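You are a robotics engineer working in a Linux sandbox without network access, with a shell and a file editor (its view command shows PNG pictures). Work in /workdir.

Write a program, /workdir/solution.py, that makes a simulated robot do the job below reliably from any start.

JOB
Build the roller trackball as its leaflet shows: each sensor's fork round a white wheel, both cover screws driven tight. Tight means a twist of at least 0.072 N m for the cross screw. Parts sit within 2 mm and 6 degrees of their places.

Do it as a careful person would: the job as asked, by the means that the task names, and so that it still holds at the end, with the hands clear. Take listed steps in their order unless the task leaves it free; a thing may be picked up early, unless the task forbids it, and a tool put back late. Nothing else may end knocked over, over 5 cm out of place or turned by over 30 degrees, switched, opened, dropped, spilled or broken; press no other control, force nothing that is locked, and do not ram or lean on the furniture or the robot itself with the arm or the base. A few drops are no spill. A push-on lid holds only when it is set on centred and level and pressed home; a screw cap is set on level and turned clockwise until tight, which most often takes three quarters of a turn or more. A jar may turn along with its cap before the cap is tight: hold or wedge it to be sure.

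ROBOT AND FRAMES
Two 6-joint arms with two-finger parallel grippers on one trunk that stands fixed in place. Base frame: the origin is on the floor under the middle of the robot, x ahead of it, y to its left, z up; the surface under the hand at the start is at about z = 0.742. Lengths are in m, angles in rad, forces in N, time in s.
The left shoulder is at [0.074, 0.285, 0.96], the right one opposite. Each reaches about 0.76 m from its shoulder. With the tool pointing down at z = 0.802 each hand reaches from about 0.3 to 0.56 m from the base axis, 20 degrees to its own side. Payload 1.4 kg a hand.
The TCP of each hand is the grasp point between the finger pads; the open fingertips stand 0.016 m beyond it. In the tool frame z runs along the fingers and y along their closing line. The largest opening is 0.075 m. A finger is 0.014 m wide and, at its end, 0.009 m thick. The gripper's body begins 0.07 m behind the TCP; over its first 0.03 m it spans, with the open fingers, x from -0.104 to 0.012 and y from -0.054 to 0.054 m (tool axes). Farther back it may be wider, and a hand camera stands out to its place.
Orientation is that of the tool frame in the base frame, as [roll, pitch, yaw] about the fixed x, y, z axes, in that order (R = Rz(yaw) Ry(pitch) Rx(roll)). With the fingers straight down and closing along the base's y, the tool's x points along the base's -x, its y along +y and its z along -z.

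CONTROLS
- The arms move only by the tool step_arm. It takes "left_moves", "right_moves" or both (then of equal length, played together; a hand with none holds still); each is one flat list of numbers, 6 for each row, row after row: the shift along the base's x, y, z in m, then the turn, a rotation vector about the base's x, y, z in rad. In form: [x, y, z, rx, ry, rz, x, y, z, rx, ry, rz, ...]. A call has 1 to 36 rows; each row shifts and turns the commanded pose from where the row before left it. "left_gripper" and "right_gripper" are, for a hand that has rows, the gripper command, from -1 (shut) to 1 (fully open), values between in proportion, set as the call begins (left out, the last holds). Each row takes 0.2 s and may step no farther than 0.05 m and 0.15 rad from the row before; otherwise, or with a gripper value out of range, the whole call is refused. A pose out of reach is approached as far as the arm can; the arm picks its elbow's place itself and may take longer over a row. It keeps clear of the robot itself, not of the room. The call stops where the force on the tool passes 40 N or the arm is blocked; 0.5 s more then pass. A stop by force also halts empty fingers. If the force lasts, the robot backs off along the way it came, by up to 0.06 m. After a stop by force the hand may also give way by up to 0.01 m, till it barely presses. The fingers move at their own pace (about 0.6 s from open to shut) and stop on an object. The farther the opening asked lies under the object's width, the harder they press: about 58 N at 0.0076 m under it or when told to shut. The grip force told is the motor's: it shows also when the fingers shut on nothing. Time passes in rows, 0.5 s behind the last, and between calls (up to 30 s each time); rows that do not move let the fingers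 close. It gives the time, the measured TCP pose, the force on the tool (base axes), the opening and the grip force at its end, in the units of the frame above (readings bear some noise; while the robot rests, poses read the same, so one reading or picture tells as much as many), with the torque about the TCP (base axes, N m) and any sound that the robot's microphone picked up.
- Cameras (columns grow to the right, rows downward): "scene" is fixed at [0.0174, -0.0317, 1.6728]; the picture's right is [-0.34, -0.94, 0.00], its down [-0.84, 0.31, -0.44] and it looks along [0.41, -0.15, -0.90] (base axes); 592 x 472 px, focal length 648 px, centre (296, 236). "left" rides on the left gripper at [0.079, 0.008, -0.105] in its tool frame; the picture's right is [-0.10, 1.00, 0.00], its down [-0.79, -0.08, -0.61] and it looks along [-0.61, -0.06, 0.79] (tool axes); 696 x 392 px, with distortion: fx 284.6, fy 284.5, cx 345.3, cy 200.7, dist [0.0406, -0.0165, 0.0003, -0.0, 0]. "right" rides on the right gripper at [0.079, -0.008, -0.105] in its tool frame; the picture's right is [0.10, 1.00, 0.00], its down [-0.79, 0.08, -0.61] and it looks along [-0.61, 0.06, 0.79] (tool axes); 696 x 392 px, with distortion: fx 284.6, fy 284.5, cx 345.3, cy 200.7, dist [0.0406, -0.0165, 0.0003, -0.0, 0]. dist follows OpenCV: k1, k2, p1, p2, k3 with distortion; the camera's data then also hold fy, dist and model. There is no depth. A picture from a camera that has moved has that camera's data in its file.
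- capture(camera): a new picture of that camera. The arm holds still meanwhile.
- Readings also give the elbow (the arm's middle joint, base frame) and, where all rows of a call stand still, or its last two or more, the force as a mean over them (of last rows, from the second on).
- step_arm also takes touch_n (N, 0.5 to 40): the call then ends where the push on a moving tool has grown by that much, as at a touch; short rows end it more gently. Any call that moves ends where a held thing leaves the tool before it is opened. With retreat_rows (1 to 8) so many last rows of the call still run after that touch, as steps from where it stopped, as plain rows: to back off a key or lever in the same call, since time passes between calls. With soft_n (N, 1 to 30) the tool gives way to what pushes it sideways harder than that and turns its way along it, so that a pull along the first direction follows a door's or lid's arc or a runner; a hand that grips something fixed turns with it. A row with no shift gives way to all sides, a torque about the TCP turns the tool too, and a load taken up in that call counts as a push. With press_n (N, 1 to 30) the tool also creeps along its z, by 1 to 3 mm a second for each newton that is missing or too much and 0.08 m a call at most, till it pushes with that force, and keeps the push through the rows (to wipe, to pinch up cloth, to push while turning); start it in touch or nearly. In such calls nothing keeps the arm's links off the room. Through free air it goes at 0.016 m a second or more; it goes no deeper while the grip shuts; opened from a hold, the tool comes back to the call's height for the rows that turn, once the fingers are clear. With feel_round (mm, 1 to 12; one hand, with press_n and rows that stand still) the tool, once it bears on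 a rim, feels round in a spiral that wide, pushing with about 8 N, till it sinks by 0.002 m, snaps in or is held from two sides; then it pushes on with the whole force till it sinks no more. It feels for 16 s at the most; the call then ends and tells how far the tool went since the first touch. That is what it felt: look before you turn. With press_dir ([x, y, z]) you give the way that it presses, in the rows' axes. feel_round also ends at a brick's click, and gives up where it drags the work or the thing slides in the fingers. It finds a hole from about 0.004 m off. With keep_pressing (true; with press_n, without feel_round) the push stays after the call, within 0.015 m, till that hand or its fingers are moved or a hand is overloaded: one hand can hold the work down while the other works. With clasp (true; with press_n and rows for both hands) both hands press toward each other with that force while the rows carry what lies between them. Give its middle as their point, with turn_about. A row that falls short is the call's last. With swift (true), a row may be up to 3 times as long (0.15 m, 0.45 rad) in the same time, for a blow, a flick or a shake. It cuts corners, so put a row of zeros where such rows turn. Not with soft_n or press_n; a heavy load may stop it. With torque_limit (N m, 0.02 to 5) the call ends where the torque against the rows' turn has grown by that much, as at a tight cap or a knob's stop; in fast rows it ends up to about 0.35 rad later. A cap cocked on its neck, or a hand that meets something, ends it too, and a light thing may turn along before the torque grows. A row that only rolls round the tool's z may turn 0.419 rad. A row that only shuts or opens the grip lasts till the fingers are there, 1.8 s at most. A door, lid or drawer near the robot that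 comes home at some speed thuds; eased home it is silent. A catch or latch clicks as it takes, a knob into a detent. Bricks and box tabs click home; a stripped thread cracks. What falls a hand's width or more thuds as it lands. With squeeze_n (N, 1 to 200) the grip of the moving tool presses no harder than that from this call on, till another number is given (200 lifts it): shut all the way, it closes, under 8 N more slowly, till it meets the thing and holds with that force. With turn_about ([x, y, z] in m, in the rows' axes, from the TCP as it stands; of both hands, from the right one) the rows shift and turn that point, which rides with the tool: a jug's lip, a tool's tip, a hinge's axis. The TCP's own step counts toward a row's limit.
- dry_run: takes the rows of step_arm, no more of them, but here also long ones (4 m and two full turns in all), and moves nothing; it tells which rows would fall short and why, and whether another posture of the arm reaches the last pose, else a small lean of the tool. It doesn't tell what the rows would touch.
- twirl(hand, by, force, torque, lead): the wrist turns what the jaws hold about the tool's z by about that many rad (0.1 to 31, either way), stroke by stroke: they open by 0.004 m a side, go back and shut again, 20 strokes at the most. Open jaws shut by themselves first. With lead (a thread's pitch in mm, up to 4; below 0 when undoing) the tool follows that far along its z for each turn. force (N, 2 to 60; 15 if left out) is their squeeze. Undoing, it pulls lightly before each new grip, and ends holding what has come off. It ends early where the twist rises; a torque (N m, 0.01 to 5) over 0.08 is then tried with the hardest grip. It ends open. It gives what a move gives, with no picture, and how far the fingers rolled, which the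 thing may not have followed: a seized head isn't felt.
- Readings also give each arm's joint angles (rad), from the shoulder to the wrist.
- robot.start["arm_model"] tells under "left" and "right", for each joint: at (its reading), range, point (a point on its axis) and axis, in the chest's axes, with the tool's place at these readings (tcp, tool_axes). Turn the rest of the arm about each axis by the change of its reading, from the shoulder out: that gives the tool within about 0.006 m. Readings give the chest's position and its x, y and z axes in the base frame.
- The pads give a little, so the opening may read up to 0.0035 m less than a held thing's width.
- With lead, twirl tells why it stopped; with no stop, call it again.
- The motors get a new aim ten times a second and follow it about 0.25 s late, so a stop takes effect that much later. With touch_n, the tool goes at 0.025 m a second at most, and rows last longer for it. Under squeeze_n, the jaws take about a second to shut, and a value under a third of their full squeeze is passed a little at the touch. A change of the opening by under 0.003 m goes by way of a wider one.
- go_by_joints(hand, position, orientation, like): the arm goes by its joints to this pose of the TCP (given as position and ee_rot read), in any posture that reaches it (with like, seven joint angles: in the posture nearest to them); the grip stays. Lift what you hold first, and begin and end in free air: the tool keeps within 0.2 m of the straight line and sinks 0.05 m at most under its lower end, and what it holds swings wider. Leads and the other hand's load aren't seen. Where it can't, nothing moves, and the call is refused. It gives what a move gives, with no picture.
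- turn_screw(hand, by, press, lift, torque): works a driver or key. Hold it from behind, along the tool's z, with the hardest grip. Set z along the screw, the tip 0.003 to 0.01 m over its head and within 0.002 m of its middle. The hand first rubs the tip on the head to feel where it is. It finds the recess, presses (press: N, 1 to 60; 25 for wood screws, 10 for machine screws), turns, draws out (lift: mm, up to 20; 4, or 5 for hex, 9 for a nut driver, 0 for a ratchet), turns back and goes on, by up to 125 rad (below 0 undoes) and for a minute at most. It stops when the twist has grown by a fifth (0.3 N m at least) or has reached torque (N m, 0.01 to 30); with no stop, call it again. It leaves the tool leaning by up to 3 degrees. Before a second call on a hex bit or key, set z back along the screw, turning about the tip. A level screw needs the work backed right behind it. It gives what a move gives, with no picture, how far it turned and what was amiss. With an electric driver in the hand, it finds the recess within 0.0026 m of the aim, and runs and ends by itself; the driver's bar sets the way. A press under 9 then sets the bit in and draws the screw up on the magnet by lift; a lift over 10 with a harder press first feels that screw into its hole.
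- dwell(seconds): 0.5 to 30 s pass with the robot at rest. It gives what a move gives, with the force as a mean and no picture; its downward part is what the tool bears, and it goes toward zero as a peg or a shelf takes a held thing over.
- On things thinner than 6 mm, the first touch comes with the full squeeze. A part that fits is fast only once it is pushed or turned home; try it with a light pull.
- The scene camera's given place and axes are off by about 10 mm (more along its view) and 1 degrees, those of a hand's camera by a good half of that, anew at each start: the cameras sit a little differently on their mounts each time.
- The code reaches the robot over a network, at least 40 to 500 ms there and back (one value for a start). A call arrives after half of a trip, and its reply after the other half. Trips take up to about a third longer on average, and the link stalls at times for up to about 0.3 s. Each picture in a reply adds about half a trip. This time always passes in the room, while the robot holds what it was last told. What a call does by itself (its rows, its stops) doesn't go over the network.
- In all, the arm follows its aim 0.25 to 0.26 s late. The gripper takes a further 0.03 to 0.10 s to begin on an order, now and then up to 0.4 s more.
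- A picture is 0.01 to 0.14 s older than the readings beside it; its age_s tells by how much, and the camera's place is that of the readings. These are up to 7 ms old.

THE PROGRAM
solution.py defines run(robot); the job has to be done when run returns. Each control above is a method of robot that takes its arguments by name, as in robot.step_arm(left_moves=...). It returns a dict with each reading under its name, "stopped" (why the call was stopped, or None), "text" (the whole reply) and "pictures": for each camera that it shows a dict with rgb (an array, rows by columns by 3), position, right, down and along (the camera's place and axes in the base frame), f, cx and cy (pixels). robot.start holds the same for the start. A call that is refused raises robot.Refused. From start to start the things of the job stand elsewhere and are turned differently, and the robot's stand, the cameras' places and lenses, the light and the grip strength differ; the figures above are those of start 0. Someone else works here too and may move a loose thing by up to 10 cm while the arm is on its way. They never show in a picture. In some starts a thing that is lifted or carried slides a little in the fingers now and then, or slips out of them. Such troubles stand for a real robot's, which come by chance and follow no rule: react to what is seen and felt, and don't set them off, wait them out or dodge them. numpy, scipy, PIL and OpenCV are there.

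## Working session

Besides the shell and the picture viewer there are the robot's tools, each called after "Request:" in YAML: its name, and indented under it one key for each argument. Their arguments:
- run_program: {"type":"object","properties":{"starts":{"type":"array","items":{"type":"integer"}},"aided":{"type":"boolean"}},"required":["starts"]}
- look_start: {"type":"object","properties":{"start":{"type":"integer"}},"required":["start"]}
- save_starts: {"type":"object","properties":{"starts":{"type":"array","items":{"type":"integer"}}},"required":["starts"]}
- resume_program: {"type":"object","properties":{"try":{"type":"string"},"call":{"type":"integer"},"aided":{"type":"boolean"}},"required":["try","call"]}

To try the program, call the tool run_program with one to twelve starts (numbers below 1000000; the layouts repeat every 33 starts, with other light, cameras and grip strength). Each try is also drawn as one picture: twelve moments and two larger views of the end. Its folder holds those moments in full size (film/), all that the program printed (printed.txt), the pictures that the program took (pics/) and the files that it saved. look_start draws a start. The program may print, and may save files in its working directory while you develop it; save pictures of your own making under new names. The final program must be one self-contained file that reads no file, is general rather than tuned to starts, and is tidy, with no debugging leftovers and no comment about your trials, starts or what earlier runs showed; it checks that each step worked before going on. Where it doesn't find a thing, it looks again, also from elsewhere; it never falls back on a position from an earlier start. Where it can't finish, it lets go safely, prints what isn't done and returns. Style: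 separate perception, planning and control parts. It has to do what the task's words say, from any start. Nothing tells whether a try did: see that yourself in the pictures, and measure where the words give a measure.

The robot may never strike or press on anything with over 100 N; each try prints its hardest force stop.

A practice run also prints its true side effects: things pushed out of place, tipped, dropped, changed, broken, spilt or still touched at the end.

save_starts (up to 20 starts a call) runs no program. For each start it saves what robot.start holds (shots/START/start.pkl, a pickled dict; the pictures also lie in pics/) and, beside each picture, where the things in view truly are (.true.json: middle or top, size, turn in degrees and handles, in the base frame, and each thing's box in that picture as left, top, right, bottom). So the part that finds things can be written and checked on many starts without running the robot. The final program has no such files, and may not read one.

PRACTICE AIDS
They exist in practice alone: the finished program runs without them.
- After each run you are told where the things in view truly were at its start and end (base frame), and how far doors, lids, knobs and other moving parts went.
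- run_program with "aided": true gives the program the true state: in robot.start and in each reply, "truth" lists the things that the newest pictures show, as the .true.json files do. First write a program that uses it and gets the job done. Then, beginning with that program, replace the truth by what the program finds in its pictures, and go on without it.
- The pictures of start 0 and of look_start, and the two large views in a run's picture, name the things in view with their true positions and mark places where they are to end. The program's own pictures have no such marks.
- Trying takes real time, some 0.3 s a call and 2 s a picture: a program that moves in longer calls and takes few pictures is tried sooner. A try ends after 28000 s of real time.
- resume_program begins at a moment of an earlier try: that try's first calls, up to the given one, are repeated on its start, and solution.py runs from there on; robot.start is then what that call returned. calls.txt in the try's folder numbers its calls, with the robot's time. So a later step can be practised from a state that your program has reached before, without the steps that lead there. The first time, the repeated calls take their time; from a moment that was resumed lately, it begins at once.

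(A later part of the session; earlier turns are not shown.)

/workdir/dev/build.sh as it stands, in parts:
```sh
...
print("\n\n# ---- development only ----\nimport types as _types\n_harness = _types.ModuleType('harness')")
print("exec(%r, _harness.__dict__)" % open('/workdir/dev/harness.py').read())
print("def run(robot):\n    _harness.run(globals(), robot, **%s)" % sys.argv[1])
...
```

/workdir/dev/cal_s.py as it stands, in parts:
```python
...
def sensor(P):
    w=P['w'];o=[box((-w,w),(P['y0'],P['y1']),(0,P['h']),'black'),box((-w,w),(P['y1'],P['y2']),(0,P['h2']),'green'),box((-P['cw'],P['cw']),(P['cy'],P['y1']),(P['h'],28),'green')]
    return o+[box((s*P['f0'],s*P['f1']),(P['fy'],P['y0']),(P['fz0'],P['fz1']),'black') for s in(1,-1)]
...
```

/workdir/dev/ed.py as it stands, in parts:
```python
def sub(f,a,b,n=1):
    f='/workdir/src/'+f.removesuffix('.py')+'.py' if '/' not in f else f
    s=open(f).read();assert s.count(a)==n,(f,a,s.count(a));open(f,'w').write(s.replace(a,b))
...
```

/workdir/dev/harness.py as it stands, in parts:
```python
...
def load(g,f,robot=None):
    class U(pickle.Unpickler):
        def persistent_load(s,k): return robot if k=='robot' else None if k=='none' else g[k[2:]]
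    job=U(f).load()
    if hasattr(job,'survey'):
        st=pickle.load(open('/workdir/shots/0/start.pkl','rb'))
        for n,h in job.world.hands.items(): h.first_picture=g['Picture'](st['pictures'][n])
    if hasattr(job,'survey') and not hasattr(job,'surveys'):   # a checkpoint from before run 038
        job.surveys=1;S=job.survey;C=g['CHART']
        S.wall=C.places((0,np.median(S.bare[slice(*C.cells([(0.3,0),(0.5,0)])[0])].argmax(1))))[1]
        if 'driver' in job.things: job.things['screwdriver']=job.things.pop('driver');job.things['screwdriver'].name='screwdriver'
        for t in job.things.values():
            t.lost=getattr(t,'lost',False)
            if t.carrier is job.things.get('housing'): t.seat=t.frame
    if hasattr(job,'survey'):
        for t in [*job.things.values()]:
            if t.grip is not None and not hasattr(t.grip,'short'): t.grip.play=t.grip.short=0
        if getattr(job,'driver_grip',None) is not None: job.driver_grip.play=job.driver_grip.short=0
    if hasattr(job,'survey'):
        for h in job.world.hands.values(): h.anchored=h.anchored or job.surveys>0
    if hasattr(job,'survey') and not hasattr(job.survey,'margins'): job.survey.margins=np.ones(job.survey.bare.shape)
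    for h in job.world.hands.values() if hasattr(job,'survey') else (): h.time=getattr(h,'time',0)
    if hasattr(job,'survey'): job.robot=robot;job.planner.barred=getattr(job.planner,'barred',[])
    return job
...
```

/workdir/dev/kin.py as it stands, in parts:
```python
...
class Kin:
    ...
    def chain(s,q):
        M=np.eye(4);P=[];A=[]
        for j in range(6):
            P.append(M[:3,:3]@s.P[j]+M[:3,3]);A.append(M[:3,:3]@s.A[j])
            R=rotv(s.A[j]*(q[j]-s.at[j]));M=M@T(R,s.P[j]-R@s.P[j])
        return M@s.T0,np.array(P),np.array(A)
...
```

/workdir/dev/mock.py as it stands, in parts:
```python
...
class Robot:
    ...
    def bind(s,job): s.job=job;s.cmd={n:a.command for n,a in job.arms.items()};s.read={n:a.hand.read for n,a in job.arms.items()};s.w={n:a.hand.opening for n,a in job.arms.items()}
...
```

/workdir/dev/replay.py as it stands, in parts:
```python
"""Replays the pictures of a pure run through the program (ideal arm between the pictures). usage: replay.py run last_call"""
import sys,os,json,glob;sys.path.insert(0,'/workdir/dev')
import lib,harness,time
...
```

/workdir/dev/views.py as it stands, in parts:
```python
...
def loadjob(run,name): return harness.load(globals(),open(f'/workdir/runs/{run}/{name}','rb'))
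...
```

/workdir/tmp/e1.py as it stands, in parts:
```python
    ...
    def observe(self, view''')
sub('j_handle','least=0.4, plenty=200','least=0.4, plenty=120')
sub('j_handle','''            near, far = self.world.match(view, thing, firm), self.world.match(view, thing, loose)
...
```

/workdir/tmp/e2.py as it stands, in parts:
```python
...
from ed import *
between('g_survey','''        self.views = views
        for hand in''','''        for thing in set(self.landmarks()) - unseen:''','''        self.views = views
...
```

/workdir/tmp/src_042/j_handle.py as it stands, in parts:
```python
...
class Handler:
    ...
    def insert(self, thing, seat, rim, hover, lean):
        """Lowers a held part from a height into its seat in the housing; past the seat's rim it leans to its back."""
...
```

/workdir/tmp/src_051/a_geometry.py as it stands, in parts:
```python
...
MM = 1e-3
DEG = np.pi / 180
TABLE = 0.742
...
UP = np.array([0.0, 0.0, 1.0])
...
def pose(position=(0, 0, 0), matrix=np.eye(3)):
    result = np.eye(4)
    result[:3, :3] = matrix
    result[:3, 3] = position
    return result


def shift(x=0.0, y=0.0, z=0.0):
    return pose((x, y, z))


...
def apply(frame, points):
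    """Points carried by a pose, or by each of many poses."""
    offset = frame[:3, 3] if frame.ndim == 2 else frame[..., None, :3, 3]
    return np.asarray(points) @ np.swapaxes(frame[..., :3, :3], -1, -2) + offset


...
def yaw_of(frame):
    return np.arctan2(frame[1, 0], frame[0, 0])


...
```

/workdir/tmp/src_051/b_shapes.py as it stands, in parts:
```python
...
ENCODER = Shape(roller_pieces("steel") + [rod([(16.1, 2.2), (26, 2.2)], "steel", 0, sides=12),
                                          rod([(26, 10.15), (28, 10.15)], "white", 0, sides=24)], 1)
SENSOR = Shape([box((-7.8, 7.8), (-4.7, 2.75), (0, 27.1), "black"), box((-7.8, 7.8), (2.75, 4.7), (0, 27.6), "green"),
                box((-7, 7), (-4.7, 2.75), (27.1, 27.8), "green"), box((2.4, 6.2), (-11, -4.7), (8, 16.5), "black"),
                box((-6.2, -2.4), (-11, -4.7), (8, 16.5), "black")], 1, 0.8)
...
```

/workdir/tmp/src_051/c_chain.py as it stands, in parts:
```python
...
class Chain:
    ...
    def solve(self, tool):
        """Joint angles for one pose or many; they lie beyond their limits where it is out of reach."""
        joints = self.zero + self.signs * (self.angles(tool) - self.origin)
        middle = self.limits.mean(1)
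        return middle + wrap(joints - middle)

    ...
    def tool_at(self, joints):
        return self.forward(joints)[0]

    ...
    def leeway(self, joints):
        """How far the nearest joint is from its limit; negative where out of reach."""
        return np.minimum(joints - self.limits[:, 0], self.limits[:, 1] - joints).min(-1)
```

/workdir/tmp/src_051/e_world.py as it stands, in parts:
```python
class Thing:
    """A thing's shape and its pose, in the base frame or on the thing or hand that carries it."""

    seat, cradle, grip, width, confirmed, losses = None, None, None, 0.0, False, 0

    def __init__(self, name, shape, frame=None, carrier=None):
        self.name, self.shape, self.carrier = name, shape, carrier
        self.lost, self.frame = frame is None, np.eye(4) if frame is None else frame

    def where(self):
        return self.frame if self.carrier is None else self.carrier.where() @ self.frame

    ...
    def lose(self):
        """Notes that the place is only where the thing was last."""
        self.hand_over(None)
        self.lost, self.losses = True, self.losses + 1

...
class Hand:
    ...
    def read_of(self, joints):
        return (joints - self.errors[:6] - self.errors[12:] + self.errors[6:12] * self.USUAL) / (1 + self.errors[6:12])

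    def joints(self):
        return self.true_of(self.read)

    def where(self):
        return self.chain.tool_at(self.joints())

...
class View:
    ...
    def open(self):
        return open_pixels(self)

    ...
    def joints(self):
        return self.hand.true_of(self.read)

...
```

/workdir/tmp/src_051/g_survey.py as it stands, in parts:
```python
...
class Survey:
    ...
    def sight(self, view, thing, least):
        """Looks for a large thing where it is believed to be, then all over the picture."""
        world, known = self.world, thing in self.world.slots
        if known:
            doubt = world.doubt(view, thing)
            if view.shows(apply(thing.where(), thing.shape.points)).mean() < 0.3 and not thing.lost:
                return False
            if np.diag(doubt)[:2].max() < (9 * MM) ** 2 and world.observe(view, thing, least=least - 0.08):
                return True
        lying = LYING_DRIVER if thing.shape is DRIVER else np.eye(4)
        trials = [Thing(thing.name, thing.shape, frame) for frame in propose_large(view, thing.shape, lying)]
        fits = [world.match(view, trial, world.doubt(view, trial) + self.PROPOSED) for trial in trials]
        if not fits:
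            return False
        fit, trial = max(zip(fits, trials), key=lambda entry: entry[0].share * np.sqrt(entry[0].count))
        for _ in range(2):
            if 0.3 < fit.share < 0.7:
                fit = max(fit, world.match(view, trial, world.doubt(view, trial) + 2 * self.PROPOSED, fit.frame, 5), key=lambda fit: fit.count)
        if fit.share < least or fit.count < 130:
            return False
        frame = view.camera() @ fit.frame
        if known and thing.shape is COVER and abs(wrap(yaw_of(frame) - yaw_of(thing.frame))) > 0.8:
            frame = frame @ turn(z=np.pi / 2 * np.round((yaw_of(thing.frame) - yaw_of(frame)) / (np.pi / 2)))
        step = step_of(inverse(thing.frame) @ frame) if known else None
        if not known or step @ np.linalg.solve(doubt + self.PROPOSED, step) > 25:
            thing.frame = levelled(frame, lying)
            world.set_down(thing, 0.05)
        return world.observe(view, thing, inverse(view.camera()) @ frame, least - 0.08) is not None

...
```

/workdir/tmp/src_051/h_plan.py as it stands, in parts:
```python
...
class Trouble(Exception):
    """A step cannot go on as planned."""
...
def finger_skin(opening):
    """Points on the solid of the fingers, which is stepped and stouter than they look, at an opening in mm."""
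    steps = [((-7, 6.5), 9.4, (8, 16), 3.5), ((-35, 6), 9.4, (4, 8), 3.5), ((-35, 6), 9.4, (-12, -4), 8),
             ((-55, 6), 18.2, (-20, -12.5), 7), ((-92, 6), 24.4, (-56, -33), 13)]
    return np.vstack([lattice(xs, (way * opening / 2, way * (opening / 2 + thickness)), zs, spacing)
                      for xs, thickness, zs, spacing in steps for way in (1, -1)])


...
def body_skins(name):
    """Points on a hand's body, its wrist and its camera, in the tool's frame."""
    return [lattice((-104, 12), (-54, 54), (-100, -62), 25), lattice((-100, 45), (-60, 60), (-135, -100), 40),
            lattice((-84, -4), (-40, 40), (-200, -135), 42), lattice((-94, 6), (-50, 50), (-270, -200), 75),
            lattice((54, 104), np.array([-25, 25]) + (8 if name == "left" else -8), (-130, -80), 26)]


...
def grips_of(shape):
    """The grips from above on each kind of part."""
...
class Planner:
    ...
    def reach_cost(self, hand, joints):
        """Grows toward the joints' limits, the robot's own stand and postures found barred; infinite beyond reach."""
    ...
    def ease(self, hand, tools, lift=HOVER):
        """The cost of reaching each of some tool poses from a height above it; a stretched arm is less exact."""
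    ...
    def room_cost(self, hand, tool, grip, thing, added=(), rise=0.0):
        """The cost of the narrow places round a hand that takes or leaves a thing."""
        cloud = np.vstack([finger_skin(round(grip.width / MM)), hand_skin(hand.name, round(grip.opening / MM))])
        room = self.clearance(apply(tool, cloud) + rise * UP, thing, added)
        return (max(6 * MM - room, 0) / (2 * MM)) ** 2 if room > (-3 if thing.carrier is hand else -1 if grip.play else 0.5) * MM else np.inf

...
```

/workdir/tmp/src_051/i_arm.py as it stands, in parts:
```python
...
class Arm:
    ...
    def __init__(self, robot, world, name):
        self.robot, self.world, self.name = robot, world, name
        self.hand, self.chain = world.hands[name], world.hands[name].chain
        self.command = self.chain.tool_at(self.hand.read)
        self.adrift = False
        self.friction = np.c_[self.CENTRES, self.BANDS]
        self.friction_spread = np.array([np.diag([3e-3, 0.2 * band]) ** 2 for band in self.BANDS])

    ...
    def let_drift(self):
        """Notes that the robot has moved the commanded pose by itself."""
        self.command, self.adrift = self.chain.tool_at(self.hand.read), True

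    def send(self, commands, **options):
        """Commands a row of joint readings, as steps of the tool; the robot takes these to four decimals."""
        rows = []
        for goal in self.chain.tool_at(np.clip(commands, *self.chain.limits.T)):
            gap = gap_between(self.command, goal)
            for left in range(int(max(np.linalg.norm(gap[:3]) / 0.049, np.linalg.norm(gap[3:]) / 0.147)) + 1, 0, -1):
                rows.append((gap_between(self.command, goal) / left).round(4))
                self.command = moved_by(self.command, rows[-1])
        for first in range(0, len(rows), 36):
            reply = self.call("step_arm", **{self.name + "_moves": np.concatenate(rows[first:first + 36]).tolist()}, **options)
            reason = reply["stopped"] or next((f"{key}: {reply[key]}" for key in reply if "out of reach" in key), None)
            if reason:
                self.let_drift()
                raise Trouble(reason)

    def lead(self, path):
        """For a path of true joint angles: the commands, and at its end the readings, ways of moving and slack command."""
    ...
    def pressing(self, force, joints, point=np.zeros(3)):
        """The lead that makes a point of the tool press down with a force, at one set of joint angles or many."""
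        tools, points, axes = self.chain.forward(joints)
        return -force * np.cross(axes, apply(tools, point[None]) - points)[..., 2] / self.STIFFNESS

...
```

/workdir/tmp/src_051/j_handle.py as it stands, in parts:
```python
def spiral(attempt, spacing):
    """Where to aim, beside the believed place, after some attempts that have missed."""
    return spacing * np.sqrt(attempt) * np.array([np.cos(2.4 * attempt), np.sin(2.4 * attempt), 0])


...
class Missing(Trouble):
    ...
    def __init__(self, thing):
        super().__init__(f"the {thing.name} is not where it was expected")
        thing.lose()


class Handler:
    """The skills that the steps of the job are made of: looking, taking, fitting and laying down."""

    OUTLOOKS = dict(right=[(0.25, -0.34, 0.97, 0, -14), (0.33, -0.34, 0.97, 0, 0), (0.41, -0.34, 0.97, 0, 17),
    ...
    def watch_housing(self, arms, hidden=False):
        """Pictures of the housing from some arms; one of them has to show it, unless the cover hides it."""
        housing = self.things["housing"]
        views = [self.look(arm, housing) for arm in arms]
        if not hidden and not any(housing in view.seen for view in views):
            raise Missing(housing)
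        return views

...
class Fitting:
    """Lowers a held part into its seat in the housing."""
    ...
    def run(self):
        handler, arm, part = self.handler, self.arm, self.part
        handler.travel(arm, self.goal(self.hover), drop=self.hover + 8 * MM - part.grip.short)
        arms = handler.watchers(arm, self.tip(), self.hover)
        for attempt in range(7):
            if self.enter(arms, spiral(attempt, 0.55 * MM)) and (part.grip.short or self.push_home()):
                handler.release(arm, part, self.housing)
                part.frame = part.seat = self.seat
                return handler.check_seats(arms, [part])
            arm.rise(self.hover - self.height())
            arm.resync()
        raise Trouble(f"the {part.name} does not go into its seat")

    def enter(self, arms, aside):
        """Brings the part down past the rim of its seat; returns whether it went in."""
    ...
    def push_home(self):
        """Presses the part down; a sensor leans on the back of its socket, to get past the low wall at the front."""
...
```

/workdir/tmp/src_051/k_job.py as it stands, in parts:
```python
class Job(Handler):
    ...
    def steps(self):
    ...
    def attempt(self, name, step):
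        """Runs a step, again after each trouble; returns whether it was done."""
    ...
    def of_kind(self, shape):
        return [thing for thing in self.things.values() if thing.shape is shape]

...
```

View /workdir/tmp/v.png

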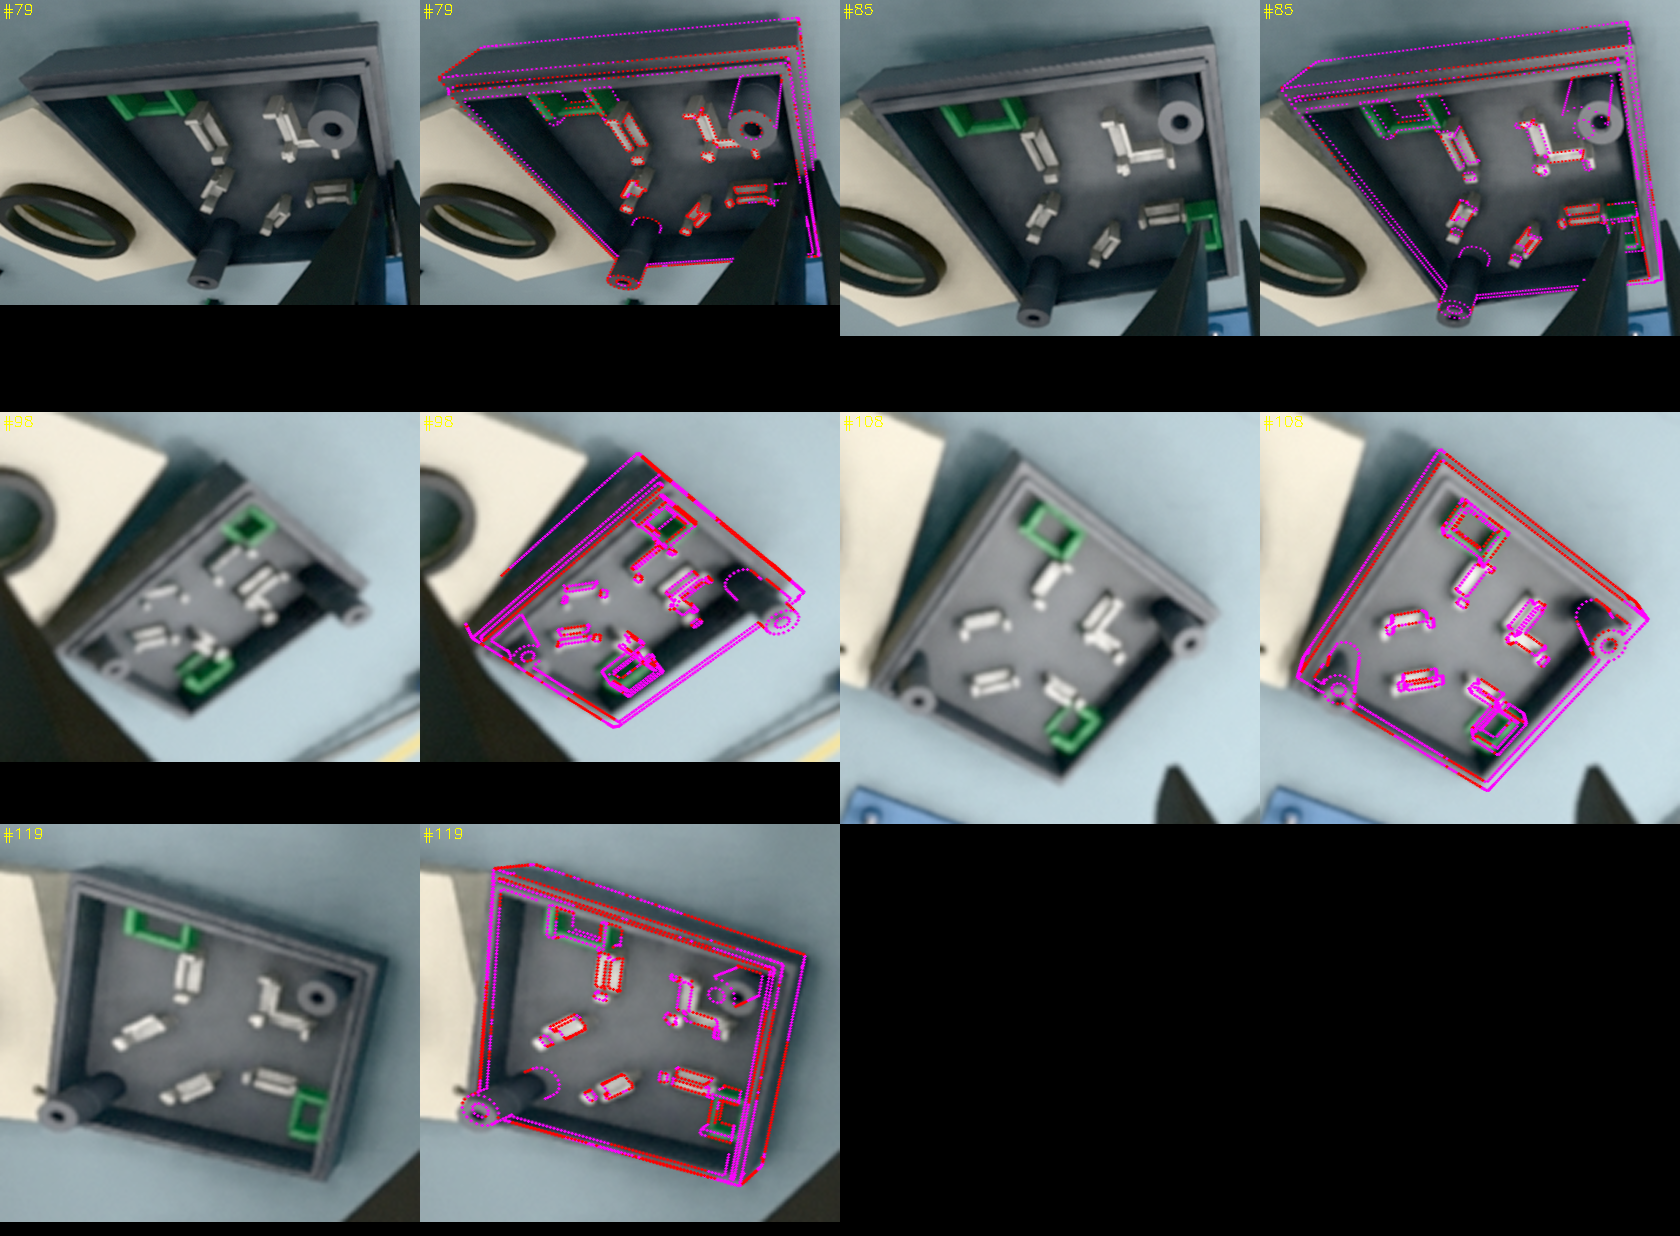

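```bash
cd /workdir; python - <<'P'
import sys;sys.path.insert(0,'/workdir/dev')
from ed import *
sub('g_survey',"        if not known or step @ np.linalg.solve(doubt + self.PROPOSED, step) > 25:","        if not known or thing.lost or step @ np.linalg.solve(doubt + self.PROPOSED, step) > 25:")
P
(timeout 300 python dev/replay.py 051_start282 150 > tmp/r282.txt 2>&1 &); cut -d' ' -f1,4 runs/051_start296/calls.txt | awk 'NR>240{printf "%s%s ", ($2=="capture"?"C":$2=="dry_run"?"d":$2=="step_arm"?"s":"G"), (NR%20==0?NR:"")}' | tr -d ' '; echo;  ls runs/051_start296/pics | grep png | tr '\n' ' ' | sed 's/.png//g; s/_right/r/g; s/_left/l/g' | cut -d' ' -f48-; grep " move" runs/r051_start296/trace.txt | awk '/#25[0-9]|#26[0-9]|#27[0-9]/' | cut -c1-120; sed -n '/def reach_cost/,/def room/p' src/h_plan.py | head -60; python - <<'P'
import cv2,glob,numpy as np
F=sorted(glob.glob('/workdir/runs/051_start296/pics/*.png'));F=[f for f in F if int(f.split('/')[-1][:3])>=265][:12]
ims=[]
for f in F:
    im=cv2.imread(f)[:300,130:560].copy();cv2.putText(im,f.split('/')[-1],(5,20),0,.6,(0,0,255),2);ims.append(im)
cv2.imwrite('/workdir/tmp/v.png',np.vstack([np.hstack(ims[i:i+4]) for i in (0,4,8)]))
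P
```

```text
GsdsdsdddsCCsCCsssss260GsdsdsdddsCCsCCsssss280CCsCCsssssssGsdsdsds300dddsCCsCCsssssGsdsds320dsdddsCCsCCsssssGsds340dsdsdsCCsCCsssCCsCCs360ssssssGsdsdsdsdddsCC380sCCsssssCCsCCsssssss400sGsdsdsdsdsCCsCCssCC420sCCssssGsdsdsdsdsCCs440CCsssssCCsCCssssGsds460dsdsdsCCsCCsssssdssG480sdsssssds
189r 191r 197r 206r 207l 209r 210l 217r 218l 225r 227r 233r 236r 242r 245r 247r 256r 265r 266l 268r 269l 286r 287l 289r 290l 307r 308l 310r 311l 318r 319l 321r 322l 343r 344l 346r 347l 367r 368l 370r 371l 388r 389l 391r 392l 396r 397l 399r 400l 422r 423l 425r 426l 432r 433l 435r 436l 456r 457l 459r 460l 464r 465l 467r 468l 484r 485l 487r 488l 494r 495l 497r 498l 514r 515l 517r 518l 
  #250 r move9 err [0.0 -0.0 -0.0 -0.0 -0.0 0.0] at [ 412.6 -112.   808.9]
  #259 r move37 err [-0.0 -0.0 -0.0 -0.0 0.0 0.0] at [284.5 -67.3 815.2]
  #263 l move16 err [-0.0 -0.0 -0.0 -0.0 0.0 -0.0] at [335.2  98.3 851.8]
  #267 r move6 err [-0.0 -0.0 -0.0 -0.0 0.0 0.0] at [285.7 -65.9 794. ]
  #270 r move1 err [-0.0 -0.0 -0.0 -0.0 0.0 0.0] at [285.2 -66.4 792.9]
  #271 r move10 err [-0.0 -0.0 -0.0 -0.0 0.0 0.0] at [284.4 -67.6 785.9]
  #272 r move3 err [-0.0 -0.0 -0.0 -0.0 0.0 0.0] at [281.8 -66.2 787.3]
  #273 r move6 push err [-0.0 -0.0 -0.0 -0.0 0.0 0.0] at [280.6 -65.7 779. ]
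  #275 r move9 err [-0.0 -0.0 -0.0 -0.0 0.0 0.0] at [280.6 -65.7 814. ]
    def reach_cost(self, hand, joints):
        """Grows toward the joints' limits, the robot's own stand and postures found barred; infinite beyond reach."""
        read = hand.read_of(joints)
        leeway, costs = hand.chain.leeway(read), np.full(joints.shape[:-1], np.inf)
        within = leeway > 0.03
        points = apply(hand.chain.tool_at(read[within]), np.vstack([finger_skin(75)[::40], np.vstack(body_skins(hand.name))[::2]]))
        stand = np.maximum(points[..., 0] - 0.162, points[..., 2] - 0.858).min(-1)
        costs[within] = (np.maximum(0.265 - leeway[within], 0) / 0.15) ** 2 \
            + np.where(stand > 0.006, (np.maximum(0.033 - stand, 0) / 0.014) ** 2 + (np.maximum(0.015 - stand, 0) / 0.003) ** 2, np.inf)
        for posture in [posture for owner, posture in self.barred if owner is hand]:
            costs += 8 * np.exp(-(np.abs(joints - posture).max(-1) / 0.25) ** 2)
        return costs

    def ease(self, hand, tools, lift=HOVER):
        """The cost of reaching each of some tool poses from a height above it; a stretched arm is less exact."""
        costs = 8 * (1 + tools[:, 2, 2])
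        costs[(tools[:, 2, :3] @ hand_hull(hand.name).T).min(1) + tools[:, 2, 3] < TABLE - 2 * MM] = np.inf
        within = np.flatnonzero(np.isfinite(costs))
        joints = hand.chain.solve(tools[within])
        reach = self.reach_cost(hand, joints)
        near = np.isfinite(reach)
        reach[near] = np.maximum(reach[near], self.reach_cost(hand, hand.chain.solve(shift(z=lift) @ tools[within[near]])))
        stretch = np.clip(1.15 - hand.read_of(joints)[:, 2], 0, 0.4) / 0.28
        costs[within] += reach + stretch ** 2 + 0.15 * joints[:, 5] ** 2
        return costs

    def room_cost(self, hand, tool, grip, thing, added=(), rise=0.0):
```

View /workdir/tmp/v.png

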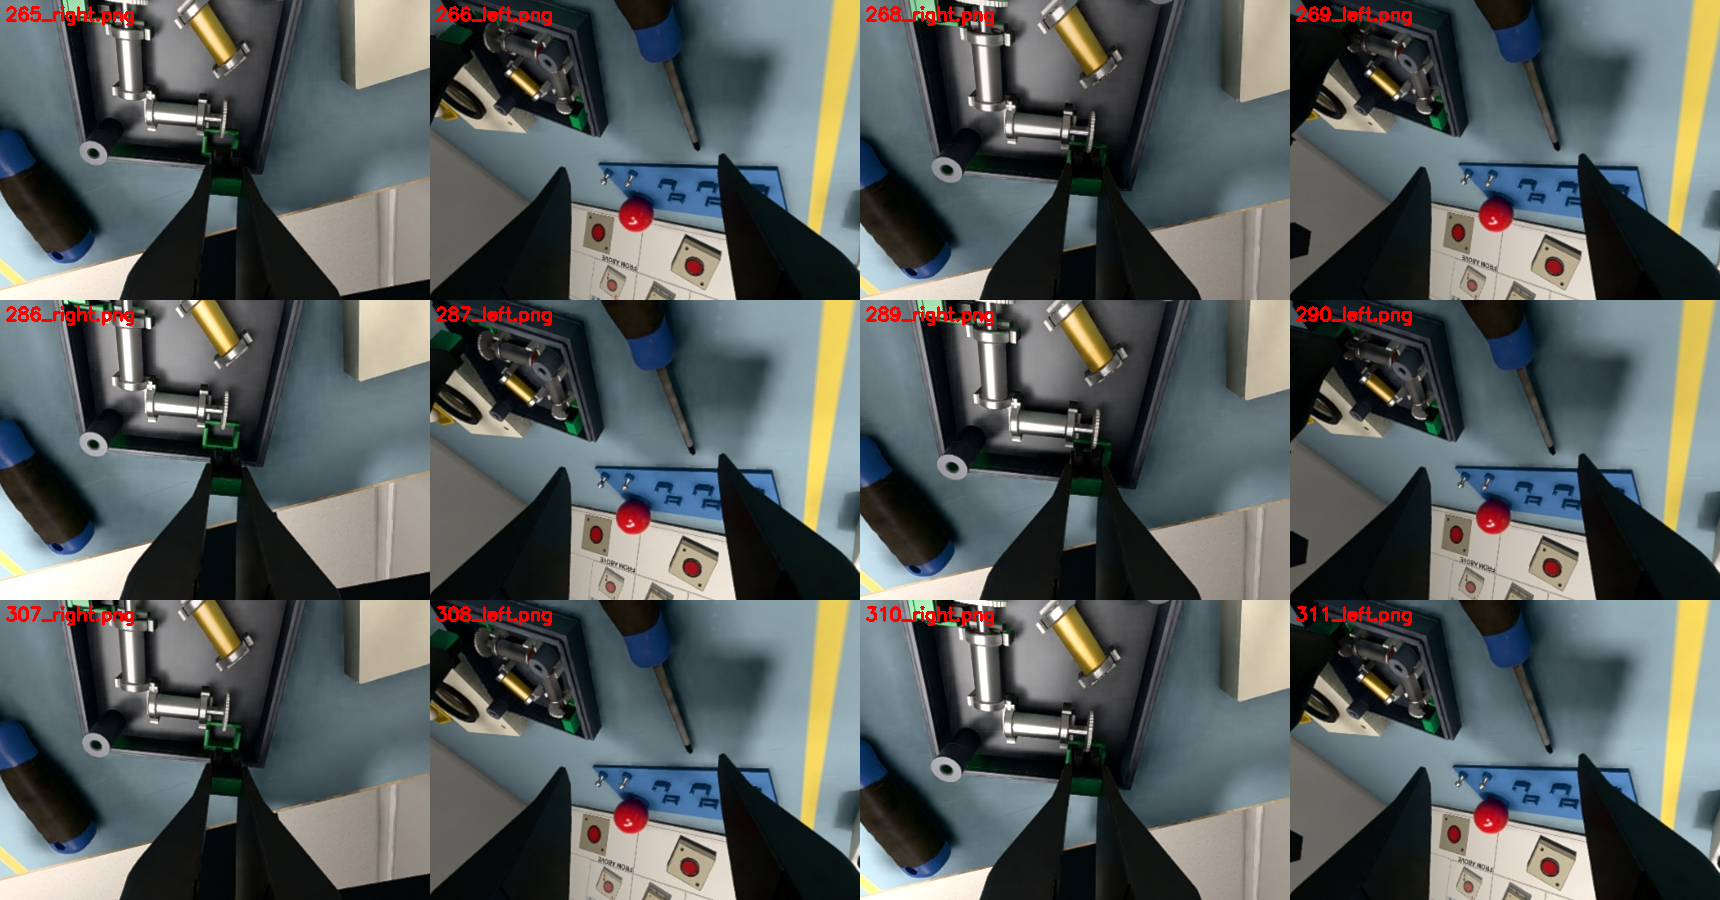

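```bash
cd /workdir; cat tmp/r282.txt; grep -E "SURVEY|^!!|^==|obs housing" runs/r051_start282/trace.txt | sed -n '/^!!/,$p' | cut -c1-150 | head -20; ls runs/r051_start296/*.pkl | tr '\n' ' '; cat > tmp/t123.py <<'P'
import sys,glob;sys.path.insert(0,'/workdir/dev')
from views import *
np.set_printoptions(precision=1,suppress=True,linewidth=200)
def stand(hand,tool):
    P=apply(tool,np.vstack([finger_skin(75)[::40],np.vstack(body_skins(hand.name))[::2]]));d=np.maximum(P[:,0]-.162,P[:,2]-.858);return d.min()/MM,P[d.argmin()]/MM
run='r051_start296';job=loadjob(run,glob.glob(f'/workdir/runs/{run}/ck_5*')[0].split('/')[-1]);h=job.world.hands['right'];A=job.arms['right']
H=job.things['housing'].where();print('housing',H[:3,3]/MM,yaw_of(H)/DEG,'errors',h.errors[:6]/DEG)
S=job.things['sensor 2'];g=S.grip;tool=H@S.seat@g.frame;q=h.chain.solve(tool);r=h.read_of(q)
print('true',stand(h,tool),'read',stand(h,h.chain.tool_at(r)),'cost',job.planner.reach_cost(h,q[None]))
for lean in (2.5,4.5):
    q2=h.chain.solve(pose(lean*1.5*MM*(H@S.seat)[:3,1]-MM*UP)@tool);h.read=h.read_of(h.chain.solve(shift(z=8*MM)@tool));c=A.lead([q2])[0][-1];print(lean,'cmd',stand(h,h.chain.tool_at(c)),'push',stand(h,h.chain.tool_at(c+A.pressing(4.,c))))
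for hh in job.world.hands.values():
  for gg in grips_of(SENSOR):
    if gg.play: continue
    T=H@S.seat@gg.frame;e=job.planner.ease(hh,T[None],.035)[0]
    if np.isfinite(e): print(hh.name,T[:3,2].round(2).tolist(),T[:3,0].round(2).tolist(),'w',gg.width/MM,'cost %.1f ease %.1f room %.1f'%(gg.cost,e,job.planner.room_cost(hh,T,gg,S)),stand(hh,hh.chain.tool_at(hh.read_of(hh.chain.solve(T))))[0].round())
P
python tmp/t123.py; sed -n '/def room_cost/,/def free_poses/p' src/h_plan.py; sed -n '/def stations/,/def vantages/p' src/h_plan.py | head -60
```

```text
runs/r051_start296/ck_0_0.pkl runs/r051_start296/ck_1_50.pkl runs/r051_start296/ck_2_73.pkl runs/r051_start296/ck_3_144.pkl runs/r051_start296/ck_4_183.pkl runs/r051_start296/ck_5_307.pkl runs/r051_start296/ck_s_36.pkl runs/r051_start296/end.pkl runs/r051_start296/fits.pkl runs/r051_start296/log.pkl housing [331.7 -60.6 742.3] -25.80773467301921 errors [-0.8  0.3  0.   1.7  1.4  0.8]
true (np.float64(22.747139303288087), array([168.1, -77.9, 880.7])) read (np.float64(23.417789070414557), array([185.4, -72.7, 844.5])) cost [0.5]
2.5 cmd (np.float64(15.203115526832205), array([177.2, -72.3, 836.5])) push (np.float64(10.454579258224905), array([172.5, -76.5, 832.7]))
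4.5 cmd (np.float64(12.432400162590923), array([174.4, -71. , 836.6])) push (np.float64(7.746414019911913), array([169.7, -75.2, 832.8]))
left [-0.22, -0.45, -0.87] [-0.38, -0.78, 0.5] w 9.6 cost 0.7 ease 2.5 room inf 77.0
left [-0.15, -0.31, -0.94] [-0.41, -0.85, 0.34] w 9.6 cost 0.7 ease 2.6 room inf 68.0
left [0.15, 0.31, -0.94] [0.41, 0.85, 0.34] w 9.6 cost 0.7 ease 3.8 room inf 17.0
left [0.07, 0.16, -0.99] [0.43, 0.89, 0.17] w 9.6 cost 0.7 ease 0.7 room inf 23.0
left [-0.0, -0.0, -1.0] [0.44, 0.9, -0.0] w 9.6 cost 0.7 ease 0.2 room inf 30.0
left [-0.08, -0.16, -0.98] [0.43, 0.89, -0.18] w 9.6 cost 0.7 ease 0.3 room inf 42.0
left [-0.15, -0.31, -0.94] [0.41, 0.85, -0.34] w 9.6 cost 0.7 ease 0.6 room inf 54.0
left [-0.22, -0.45, -0.87] [0.38, 0.78, -0.5] w 9.6 cost 0.7 ease 1.2 room inf 63.0
left [-0.28, -0.58, -0.76] [0.33, 0.69, -0.64] w 9.6 cost 0.7 ease 2.1 room inf 71.0
left [-0.16, 0.07, -0.98] [-0.89, 0.43, 0.18] w 16.0 cost 0.7 ease 1.4 room 3.4 39.0
left [-0.16, 0.07, -0.98] [-0.89, 0.43, 0.18] w 16.0 cost 0.0 ease 1.2 room 6.4 39.0
left [-0.0, -0.0, -1.0] [-0.9, 0.44, 0.0] w 16.0 cost 0.7 ease 0.5 room 4.4 23.0
left [-0.0, -0.0, -1.0] [-0.9, 0.44, 0.0] w 16.0 cost 0.0 ease 0.5 room 4.4 23.0
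left [0.15, -0.08, -0.99] [-0.89, 0.43, -0.17] w 16.0 cost 0.7 ease 4.9 room 3.4 11.0
left [0.15, -0.08, -0.99] [-0.89, 0.43, -0.17] w 16.0 cost 0.0 ease 10.5 room 4.0 7.0
right [-0.22, -0.45, -0.87] [-0.38, -0.78, 0.5] w 9.6 cost 0.7 ease 3.4 room inf 70.0
right [-0.15, -0.31, -0.94] [-0.41, -0.85, 0.34] w 9.6 cost 0.7 ease 0.5 room inf 63.0
right [-0.08, -0.16, -0.98] [-0.43, -0.89, 0.18] w 9.6 cost 0.7 ease 0.1 room inf 54.0
right [-0.0, -0.0, -1.0] [-0.44, -0.9, 0.0] w 9.6 cost 0.7 ease 0.0 room inf 46.0
right [0.07, 0.16, -0.99] [-0.43, -0.89, -0.17] w 9.6 cost 0.7 ease 0.1 room inf 38.0
right [0.15, 0.31, -0.94] [-0.41, -0.85, -0.34] w 9.6 cost 0.7 ease 0.5 room inf 32.0
right [0.22, 0.45, -0.87] [-0.38, -0.78, -0.5] w 9.6 cost 0.7 ease 1.3 room inf 26.0
right [0.28, 0.58, -0.77] [-0.34, -0.69, -0.64] w 9.6 cost 0.7 ease 2.7 room inf 21.0
right [0.15, -0.08, -0.99] [0.89, -0.43, 0.17] w 16.0 cost 0.7 ease 7.0 room 3.2 9.0
right [0.15, -0.08, -0.99] [0.89, -0.43, 0.17] w 16.0 cost 0.0 ease 11.3 room 3.2 7.0
right [-0.0, -0.0, -1.0] [0.9, -0.44, -0.0] w 16.0 cost 0.7 ease 0.9 room 3.2 23.0
right [-0.0, -0.0, -1.0] [0.9, -0.44, -0.0] w 16.0 cost 0.0 ease 1.0 room 3.2 23.0
right [-0.16, 0.07, -0.98] [0.89, -0.43, -0.18] w 16.0 cost 0.7 ease 1.2 room 3.2 37.0
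right [-0.16, 0.07, -0.98] [0.89, -0.43, -0.18] w 16.0 cost 0.0 ease 1.2 room 3.2 37.0
right [-0.31, 0.15, -0.94] [0.85, -0.41, -0.34] w 16.0 cost 0.7 ease 3.2 room 3.2 52.0
right [-0.31, 0.15, -0.94] [0.85, -0.41, -0.34] w 16.0 cost 0.0 ease 3.2 room 4.1 52.0
right [-0.45, 0.22, -0.87] [-0.78, 0.38, 0.5] w 16.0 cost 0.7 ease 1.2 room inf 66.0
right [-0.45, 0.22, -0.87] [-0.78, 0.38, 0.5] w 16.0 cost 0.0 ease 1.2 room inf 65.0
right [-0.31, 0.15, -0.94] [-0.85, 0.41, 0.34] w 16.0 cost 0.7 ease 0.6 room 3.2 45.0
right [-0.31, 0.15, -0.94] [-0.85, 0.41, 0.34] w 16.0 cost 0.0 ease 0.6 room inf 45.0
right [-0.16, 0.07, -0.98] [-0.89, 0.43, 0.18] w 16.0 cost 0.7 ease 0.5 room 3.4 27.0
right [-0.16, 0.07, -0.98] [-0.89, 0.43, 0.18] w 16.0 cost 0.0 ease 0.5 room 6.4 26.0
right [-0.0, -0.0, -1.0] [-0.9, 0.44, 0.0] w 16.0 cost 0.7 ease 5.3 room 4.4 10.0
right [-0.0, -0.0, -1.0] [-0.9, 0.44, 0.0] w 16.0 cost 0.0 ease 5.3 room 4.4 10.0
    def room_cost(self, hand, tool, grip, thing, added=(), rise=0.0):
        """The cost of the narrow places round a hand that takes or leaves a thing."""
        cloud = np.vstack([finger_skin(round(grip.width / MM)), hand_skin(hand.name, round(grip.opening / MM))])
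        room = self.clearance(apply(tool, cloud) + rise * UP, thing, added)
        return (max(6 * MM - room, 0) / (2 * MM)) ** 2 if room > (-3 if thing.carrier is hand else -1 if grip.play else 0.5) * MM else np.inf

    def takings(self, thing, hands=HANDS, exact=True):
        """The (cost, hand, grip) by which a thing can be taken, or the grip that holds it now."""
        if isinstance(thing.carrier, Hand):
            grip = Grip(inverse(thing.frame), thing.grip.width, thing.grip.opening, short=thing.grip.short)
            return [] if exact and thing.grip.play else [(0.0, thing.carrier, grip)]
        grips = [grip.over_table(thing.where()) for grip in grips_of(thing.shape) if not (exact and grip.play)]
        tools = thing.where() @ np.array([grip.frame for grip in grips])
        found = [(cost + grip.cost + self.room_cost(hand, tool, grip, thing), hand, grip)
                 for hand in (self.world.hands[name] for name in hands)
                 for cost, tool, grip in zip(self.ease(hand, tools), tools, grips) if cost < 12]
        return [taking for taking in found if np.isfinite(taking[0])]

    def transfer(self, thing, seats, extra=0.0, lift=HOVER, hands=HANDS, exact=True):
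        """The best (cost, hand, grip, seat's index) for bringing a thing to one of some seats."""
        seats = np.array(seats)
        options = [(cost, hand, grip, index) for taking, hand, grip in self.takings(thing, hands, exact)
                   for index, cost in enumerate(taking + extra + self.ease(hand, seats @ grip.frame, lift)) if cost < np.inf]
        best = (np.inf, None, None, None)
        for cost, hand, grip, index in sorted(options, key=lambda option: option[0])[:400]:
            if cost < best[0] - 0.3:
                cost += self.room_cost(hand, seats[index] @ grip.frame, grip, thing, rise=grip.short * exact)
                best = min(best, (cost, hand, grip, index), key=lambda option: option[0])
        return best

    def neighbours(self, thing):
        return [other for other in self.world.present() if other.carrier is None and other is not thing]

    def overlaps(self, thing, poses, others, lying=np.eye(4)):
        """For level poses of a thing that lies in some way: whether it would leave bare table or take the room of other things."""
        taken = ~self.survey.bare | (self.survey.heights > 0) if others is None else footprint(others, self.BERTHS.get(others.shape, 0))
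        corners, margin = apply(lying, thing.shape.corners), self.BERTHS.get(thing.shape, 0) + 5 * MM
        low, high = corners.min(0) - margin, corners.max(0) + margin
        base = np.array([(x, y, 0) for x in np.linspace(low[0], high[0], 17) for y in np.linspace(low[1], high[1], 17)])
        return taken[CHART.cells(apply(poses, base))].any(1)

    def free_poses(self, thing, others, lying=np.eye(4), places=PLACES, yaws=np.arange(0, 360, 30) * DEG):
    def stations(self, housing, groups):
        """Poses for the housing, its own first; what the job costs at each; and what stands in the way there.

        Groups are (parts, seats).
        """
        here, others = housing.where(), self.neighbours(housing)
        places = [here[:2, 3], *itertools.product(np.arange(0.27, 0.42, 0.02), np.arange(-0.3, 0.0, 0.02))]
        poses = np.array([here @ turn(z=k * np.pi / 2) for k in range(4)] + list(self.free_poses(
            housing, [other for other in others if other.shape not in (SENSOR, COVER)], np.eye(4), places, yaw_of(here) + np.arange(0, 360, 15) * DEG)))
        crowded = np.array([self.overlaps(housing, poses, other) for other in others])
        crowded[[other.shape is not DRIVER for other in others], :4] = False
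        costs = (np.maximum(self.screw_reach(poses) - self.SCREW_REACH, 0) / 0.016) ** 2 \
            + (np.maximum(0.31 - poses[:, 0, 3], 0) / 0.022) ** 2 + [8 if other.shape is SENSOR else 12 for other in others] @ crowded
        kept = np.r_[0, 1 + np.argsort(costs[1:])[:500]]
        poses, costs = poses[kept], costs[kept]
        obstacles = [[other for other, flag in zip(others, flags) if flag and other.shape is not DRIVER] for flags in crowded.T[kept]]
        fitted, moves = [], poses @ inverse(here)
        for parts, seats in groups:
            fitted += [Thing("fitted", parts[0].shape, seat, housing) for seat in seats]
            table = [[np.minimum(self.fitting_costs(part, here @ seat, [other for other in fitted if other.frame is not seat], moves),
                                 8 if part.shape is SENSOR else 50) for seat in seats] for part in parts]
            costs += np.min([sum(row[index] for row, index in zip(table, order))
                             for order in itertools.permutations(range(len(seats)), len(parts))], 0)
        return poses, costs, obstacles

    def screw_reach(self, poses):
        """How far the farther screw is from the right arm's base, for poses of the housing."""
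        holes = apply(poses, np.c_[SCREW_HOLES, (0, 0)] * MM)
        return np.linalg.norm((holes - self.world.hands["right"].chain.base)[..., :2], axis=-1).max(-1)

    def vantages(self, place):
```

```bash
cd /workdir; cat tmp/r282.txt; grep -E "SURVEY|^!!|^==|obs housing" runs/r051_start282/trace.txt | sed -n '/^!!/,$p' | cut -c1-150 | head -18; python - <<'P'
import sys;sys.path.insert(0,'/workdir/dev')
from ed import *
sub('h_plan',"""        costs[within] = (np.maximum(0.265 - leeway[within], 0) / 0.15) ** 2 \\
            + np.where(stand > 0.006, (np.maximum(0.033 - stand, 0) / 0.014) ** 2 + (np.maximum(0.015 - stand, 0) / 0.003) ** 2, np.inf)
""","""        costs[within] = (np.maximum(0.265 - leeway[within], 0) / 0.15) ** 2 \\
            + np.where(stand > 0.006, np.clip((0.038 - stand) / 0.011, 0, 1.9) ** 2 + (np.maximum(0.015 - stand, 0) / 0.003) ** 2, np.inf)
""")
sub('j_handle',"""        for attempt in range(7):
            if self.enter(arms, spiral(attempt, 0.55 * MM)) and (part.grip.short or self.push_home()):
""","""        for attempt in range(7):
            part.entries += 1
            if self.enter(arms, spiral(attempt, 0.55 * MM)) and (part.grip.short or self.push_home()):
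""")
sub('e_world',"seat, cradle, grip, width, confirmed, losses = None, None, None, 0.0, False, 0","seat, cradle, grip, width, confirmed, losses, entries = None, None, None, 0.0, False, 0, 0")
sub('k_job',"""        housing = self.things["housing"]
        doubtful = [part for part in self.things.values() if part.carrier is housing and not part.confirmed]
""","""        housing, drawn_out = self.things["housing"], any(sensor.entries > 1 for sensor in self.of_kind(SENSOR))
        doubtful = [part for part in self.things.values() if part.carrier is housing
                    and (not part.confirmed or drawn_out and part.shape is ENCODER)]
""")
sub('i_arm',"""                self.let_drift()
                raise Trouble(reason)
""","""                self.let_drift()
                self.cramped = "robot's body" in reason
                raise Trouble(reason)
""")
sub('i_arm',"        self.adrift = False\n        self.friction =","        self.adrift = self.cramped = False\n        self.friction =")
sub('j_handle',"""            thing.lose()
        if arm.adrift or arm.hand.where()[2, 3] < TABLE + 0.07:
""","""            thing.lose()
        if arm.cramped:
            self.planner.barred += 2 * [(arm.hand, arm.hand.joints())]
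            arm.cramped = False
        if arm.adrift or arm.hand.where()[2, 3] < TABLE + 0.07:
""")
sub('/workdir/dev/harness.py',"    if hasattr(job,'survey'): job.robot=robot;","    for a in job.arms.values() if hasattr(job,'survey') else (): a.cramped=False\n    if hasattr(job,'survey'): job.robot=robot;")
P
sed -n '/def relay/,/def stations/p' src/h_plan.py; cat > tmp/t124.py <<'P'
import sys;sys.path.insert(0,'/workdir/dev')
import mock;from mock import *
run='r051_start296';R=Robot(None);job=harness.load(g,open(glob.glob(f'/workdir/runs/{run}/ck_4_*.pkl')[0],'rb'),R);R.bind(job)
ph=Fitting.push_home;n=[0]
def push(s):
    h=s.arm.hand;T=h.chain.tool_at(h.read);P=apply(T,np.vstack(body_skins(h.name)));print('push',s.part.name,h.name,T[:3,2].round(2),T[:3,0].round(2),'stand %.0f'%(np.maximum(P[:,0]-.162,P[:,2]-.858).min()/MM))
    n[0]+=1
    if n[0]==2: s.arm.let_drift();s.arm.cramped=True;R.cmd[h.name]=s.arm.command;raise Trouble("robot's body")
    return ph(s)
Fitting.push_home=push
ot=job.take;job.take=lambda h,t,*x:(print('take',h.name,t.name) if t.carrier is not h else 0,ot(h,t,*x))[1]
print(job.attempt(*job.steps()[4]))
P
(timeout 280 python tmp/t124.py 2>&1 | tail -20 > tmp/o1.txt; timeout 100 python dev/mock.py 1:8 26 >> tmp/o1.txt 2>&1) & (timeout 280 python dev/mock.py 1:8 13 32 2>&1 | tail > tmp/o2.txt); wait; cat tmp/o1.txt tmp/o2.txt
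```

```text
    def relay(self, thing, seats, reserved=()):
        """Where to set a part down so that it can be taken anew by a grip that suits one of some seats, and the cost from there on."""
        others, usual, present = [*self.neighbours(thing), *reserved], RESTINGS[thing.shape][0][0], resting_of(thing)
        pairs, takers = list(itertools.product(self.world.hands.values(), grips_of(thing.shape))), []
        for hand, grip in pairs:
            costs = grip.cost + self.ease(hand, seats @ grip.frame)
            for index in np.argsort(costs)[:6] if not grip.play else ():
                if costs[index] < 8:
                    room = 0 if reserved else self.room_cost(hand, seats[index] @ grip.frame, grip, thing, rise=grip.short)
                    takers.append((costs[index] + room, hand, grip))
        poses, onward = self.landings(thing, others, usual, sorted(takers, key=lambda taker: taker[0])[:150 if thing.shape is SCREW else 40])
        if present is not usual:
            # The hand cannot quite stand up what has fallen over: it sets it down leaning, or first turns it where it can.
            leans = [resting(thing.shape, turn(x * DEG, y * DEG)) for x, y in ((12, 0), (-12, 0), (0, 12), (0, -12))]
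            turned, further = self.landings(thing, others, present, [(25, hand, grip) for hand, grip in pairs if grip.play and grip.frame[2, 2] < -0.6])
            poses = np.concatenate([poses @ inverse(usual) @ lean for lean in leans] + [turned])
            onward = np.r_[np.tile(onward, len(leans)), further]
        if not np.isfinite(onward).any():
            raise Trouble(f"no place to regrip the {thing.name}")
        return poses[np.isfinite(onward)], onward[np.isfinite(onward)]

    def fitting_costs(self, thing, seat, fitted, moves):
        """The cost of bringing a part to its seat among fitted ones, for each of some moves of the housing."""
        costs = np.full(len(moves), np.inf)
        takings = sorted(self.takings(thing), key=lambda taking: taking[0])
        for name in HANDS:
            hand, options = self.world.hands[name], []
            for cost, _, grip in [taking for taking in takings if taking[1] is hand][:16]:
                for symmetry in symmetries_of(thing.shape):
                    tool = seat @ symmetry @ grip.frame
                    options.append((cost + self.room_cost(hand, tool, grip, thing, fitted), tool))
            for cost, tool in sorted(options, key=lambda option: option[0])[:30]:
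                open_to_gain = cost < costs
                costs[open_to_gain] = np.minimum(costs[open_to_gain], cost + self.ease(hand, moves[open_to_gain] @ tool))
        return costs

    def stations(self, housing, groups):
take right sensor 1
push sensor 1 right [ 0.01  0.04 -1.  ] [-0.41 -0.91 -0.04] stand 138
take right sensor 2
take right sensor 2
push sensor 2 right [-0.15  0.11 -0.98] [ 0.9  -0.39 -0.18] stand 18
fit the sensors: robot's body
take right sensor 2
push sensor 2 right [-0.3   0.18 -0.94] [-0.87  0.36  0.35] stand 47
True
13 | (0.30,-0.07,-154) calls 152 rows 1514 stand 15 cpu 115 | l:enc r:enc l:idl r:sen r:sen r:bal r:cov r:scr r:scr | drive the screws tight: 'screwdriver' | GAVE UP
32 | (0.33,-0.06,-24) calls 249 rows 2295 stand 1 cpu 68 | r:hou l:enc l:enc l:idl r:sen r:sen r:sen r:bal r:cov r:scr r:scr l:scr
```

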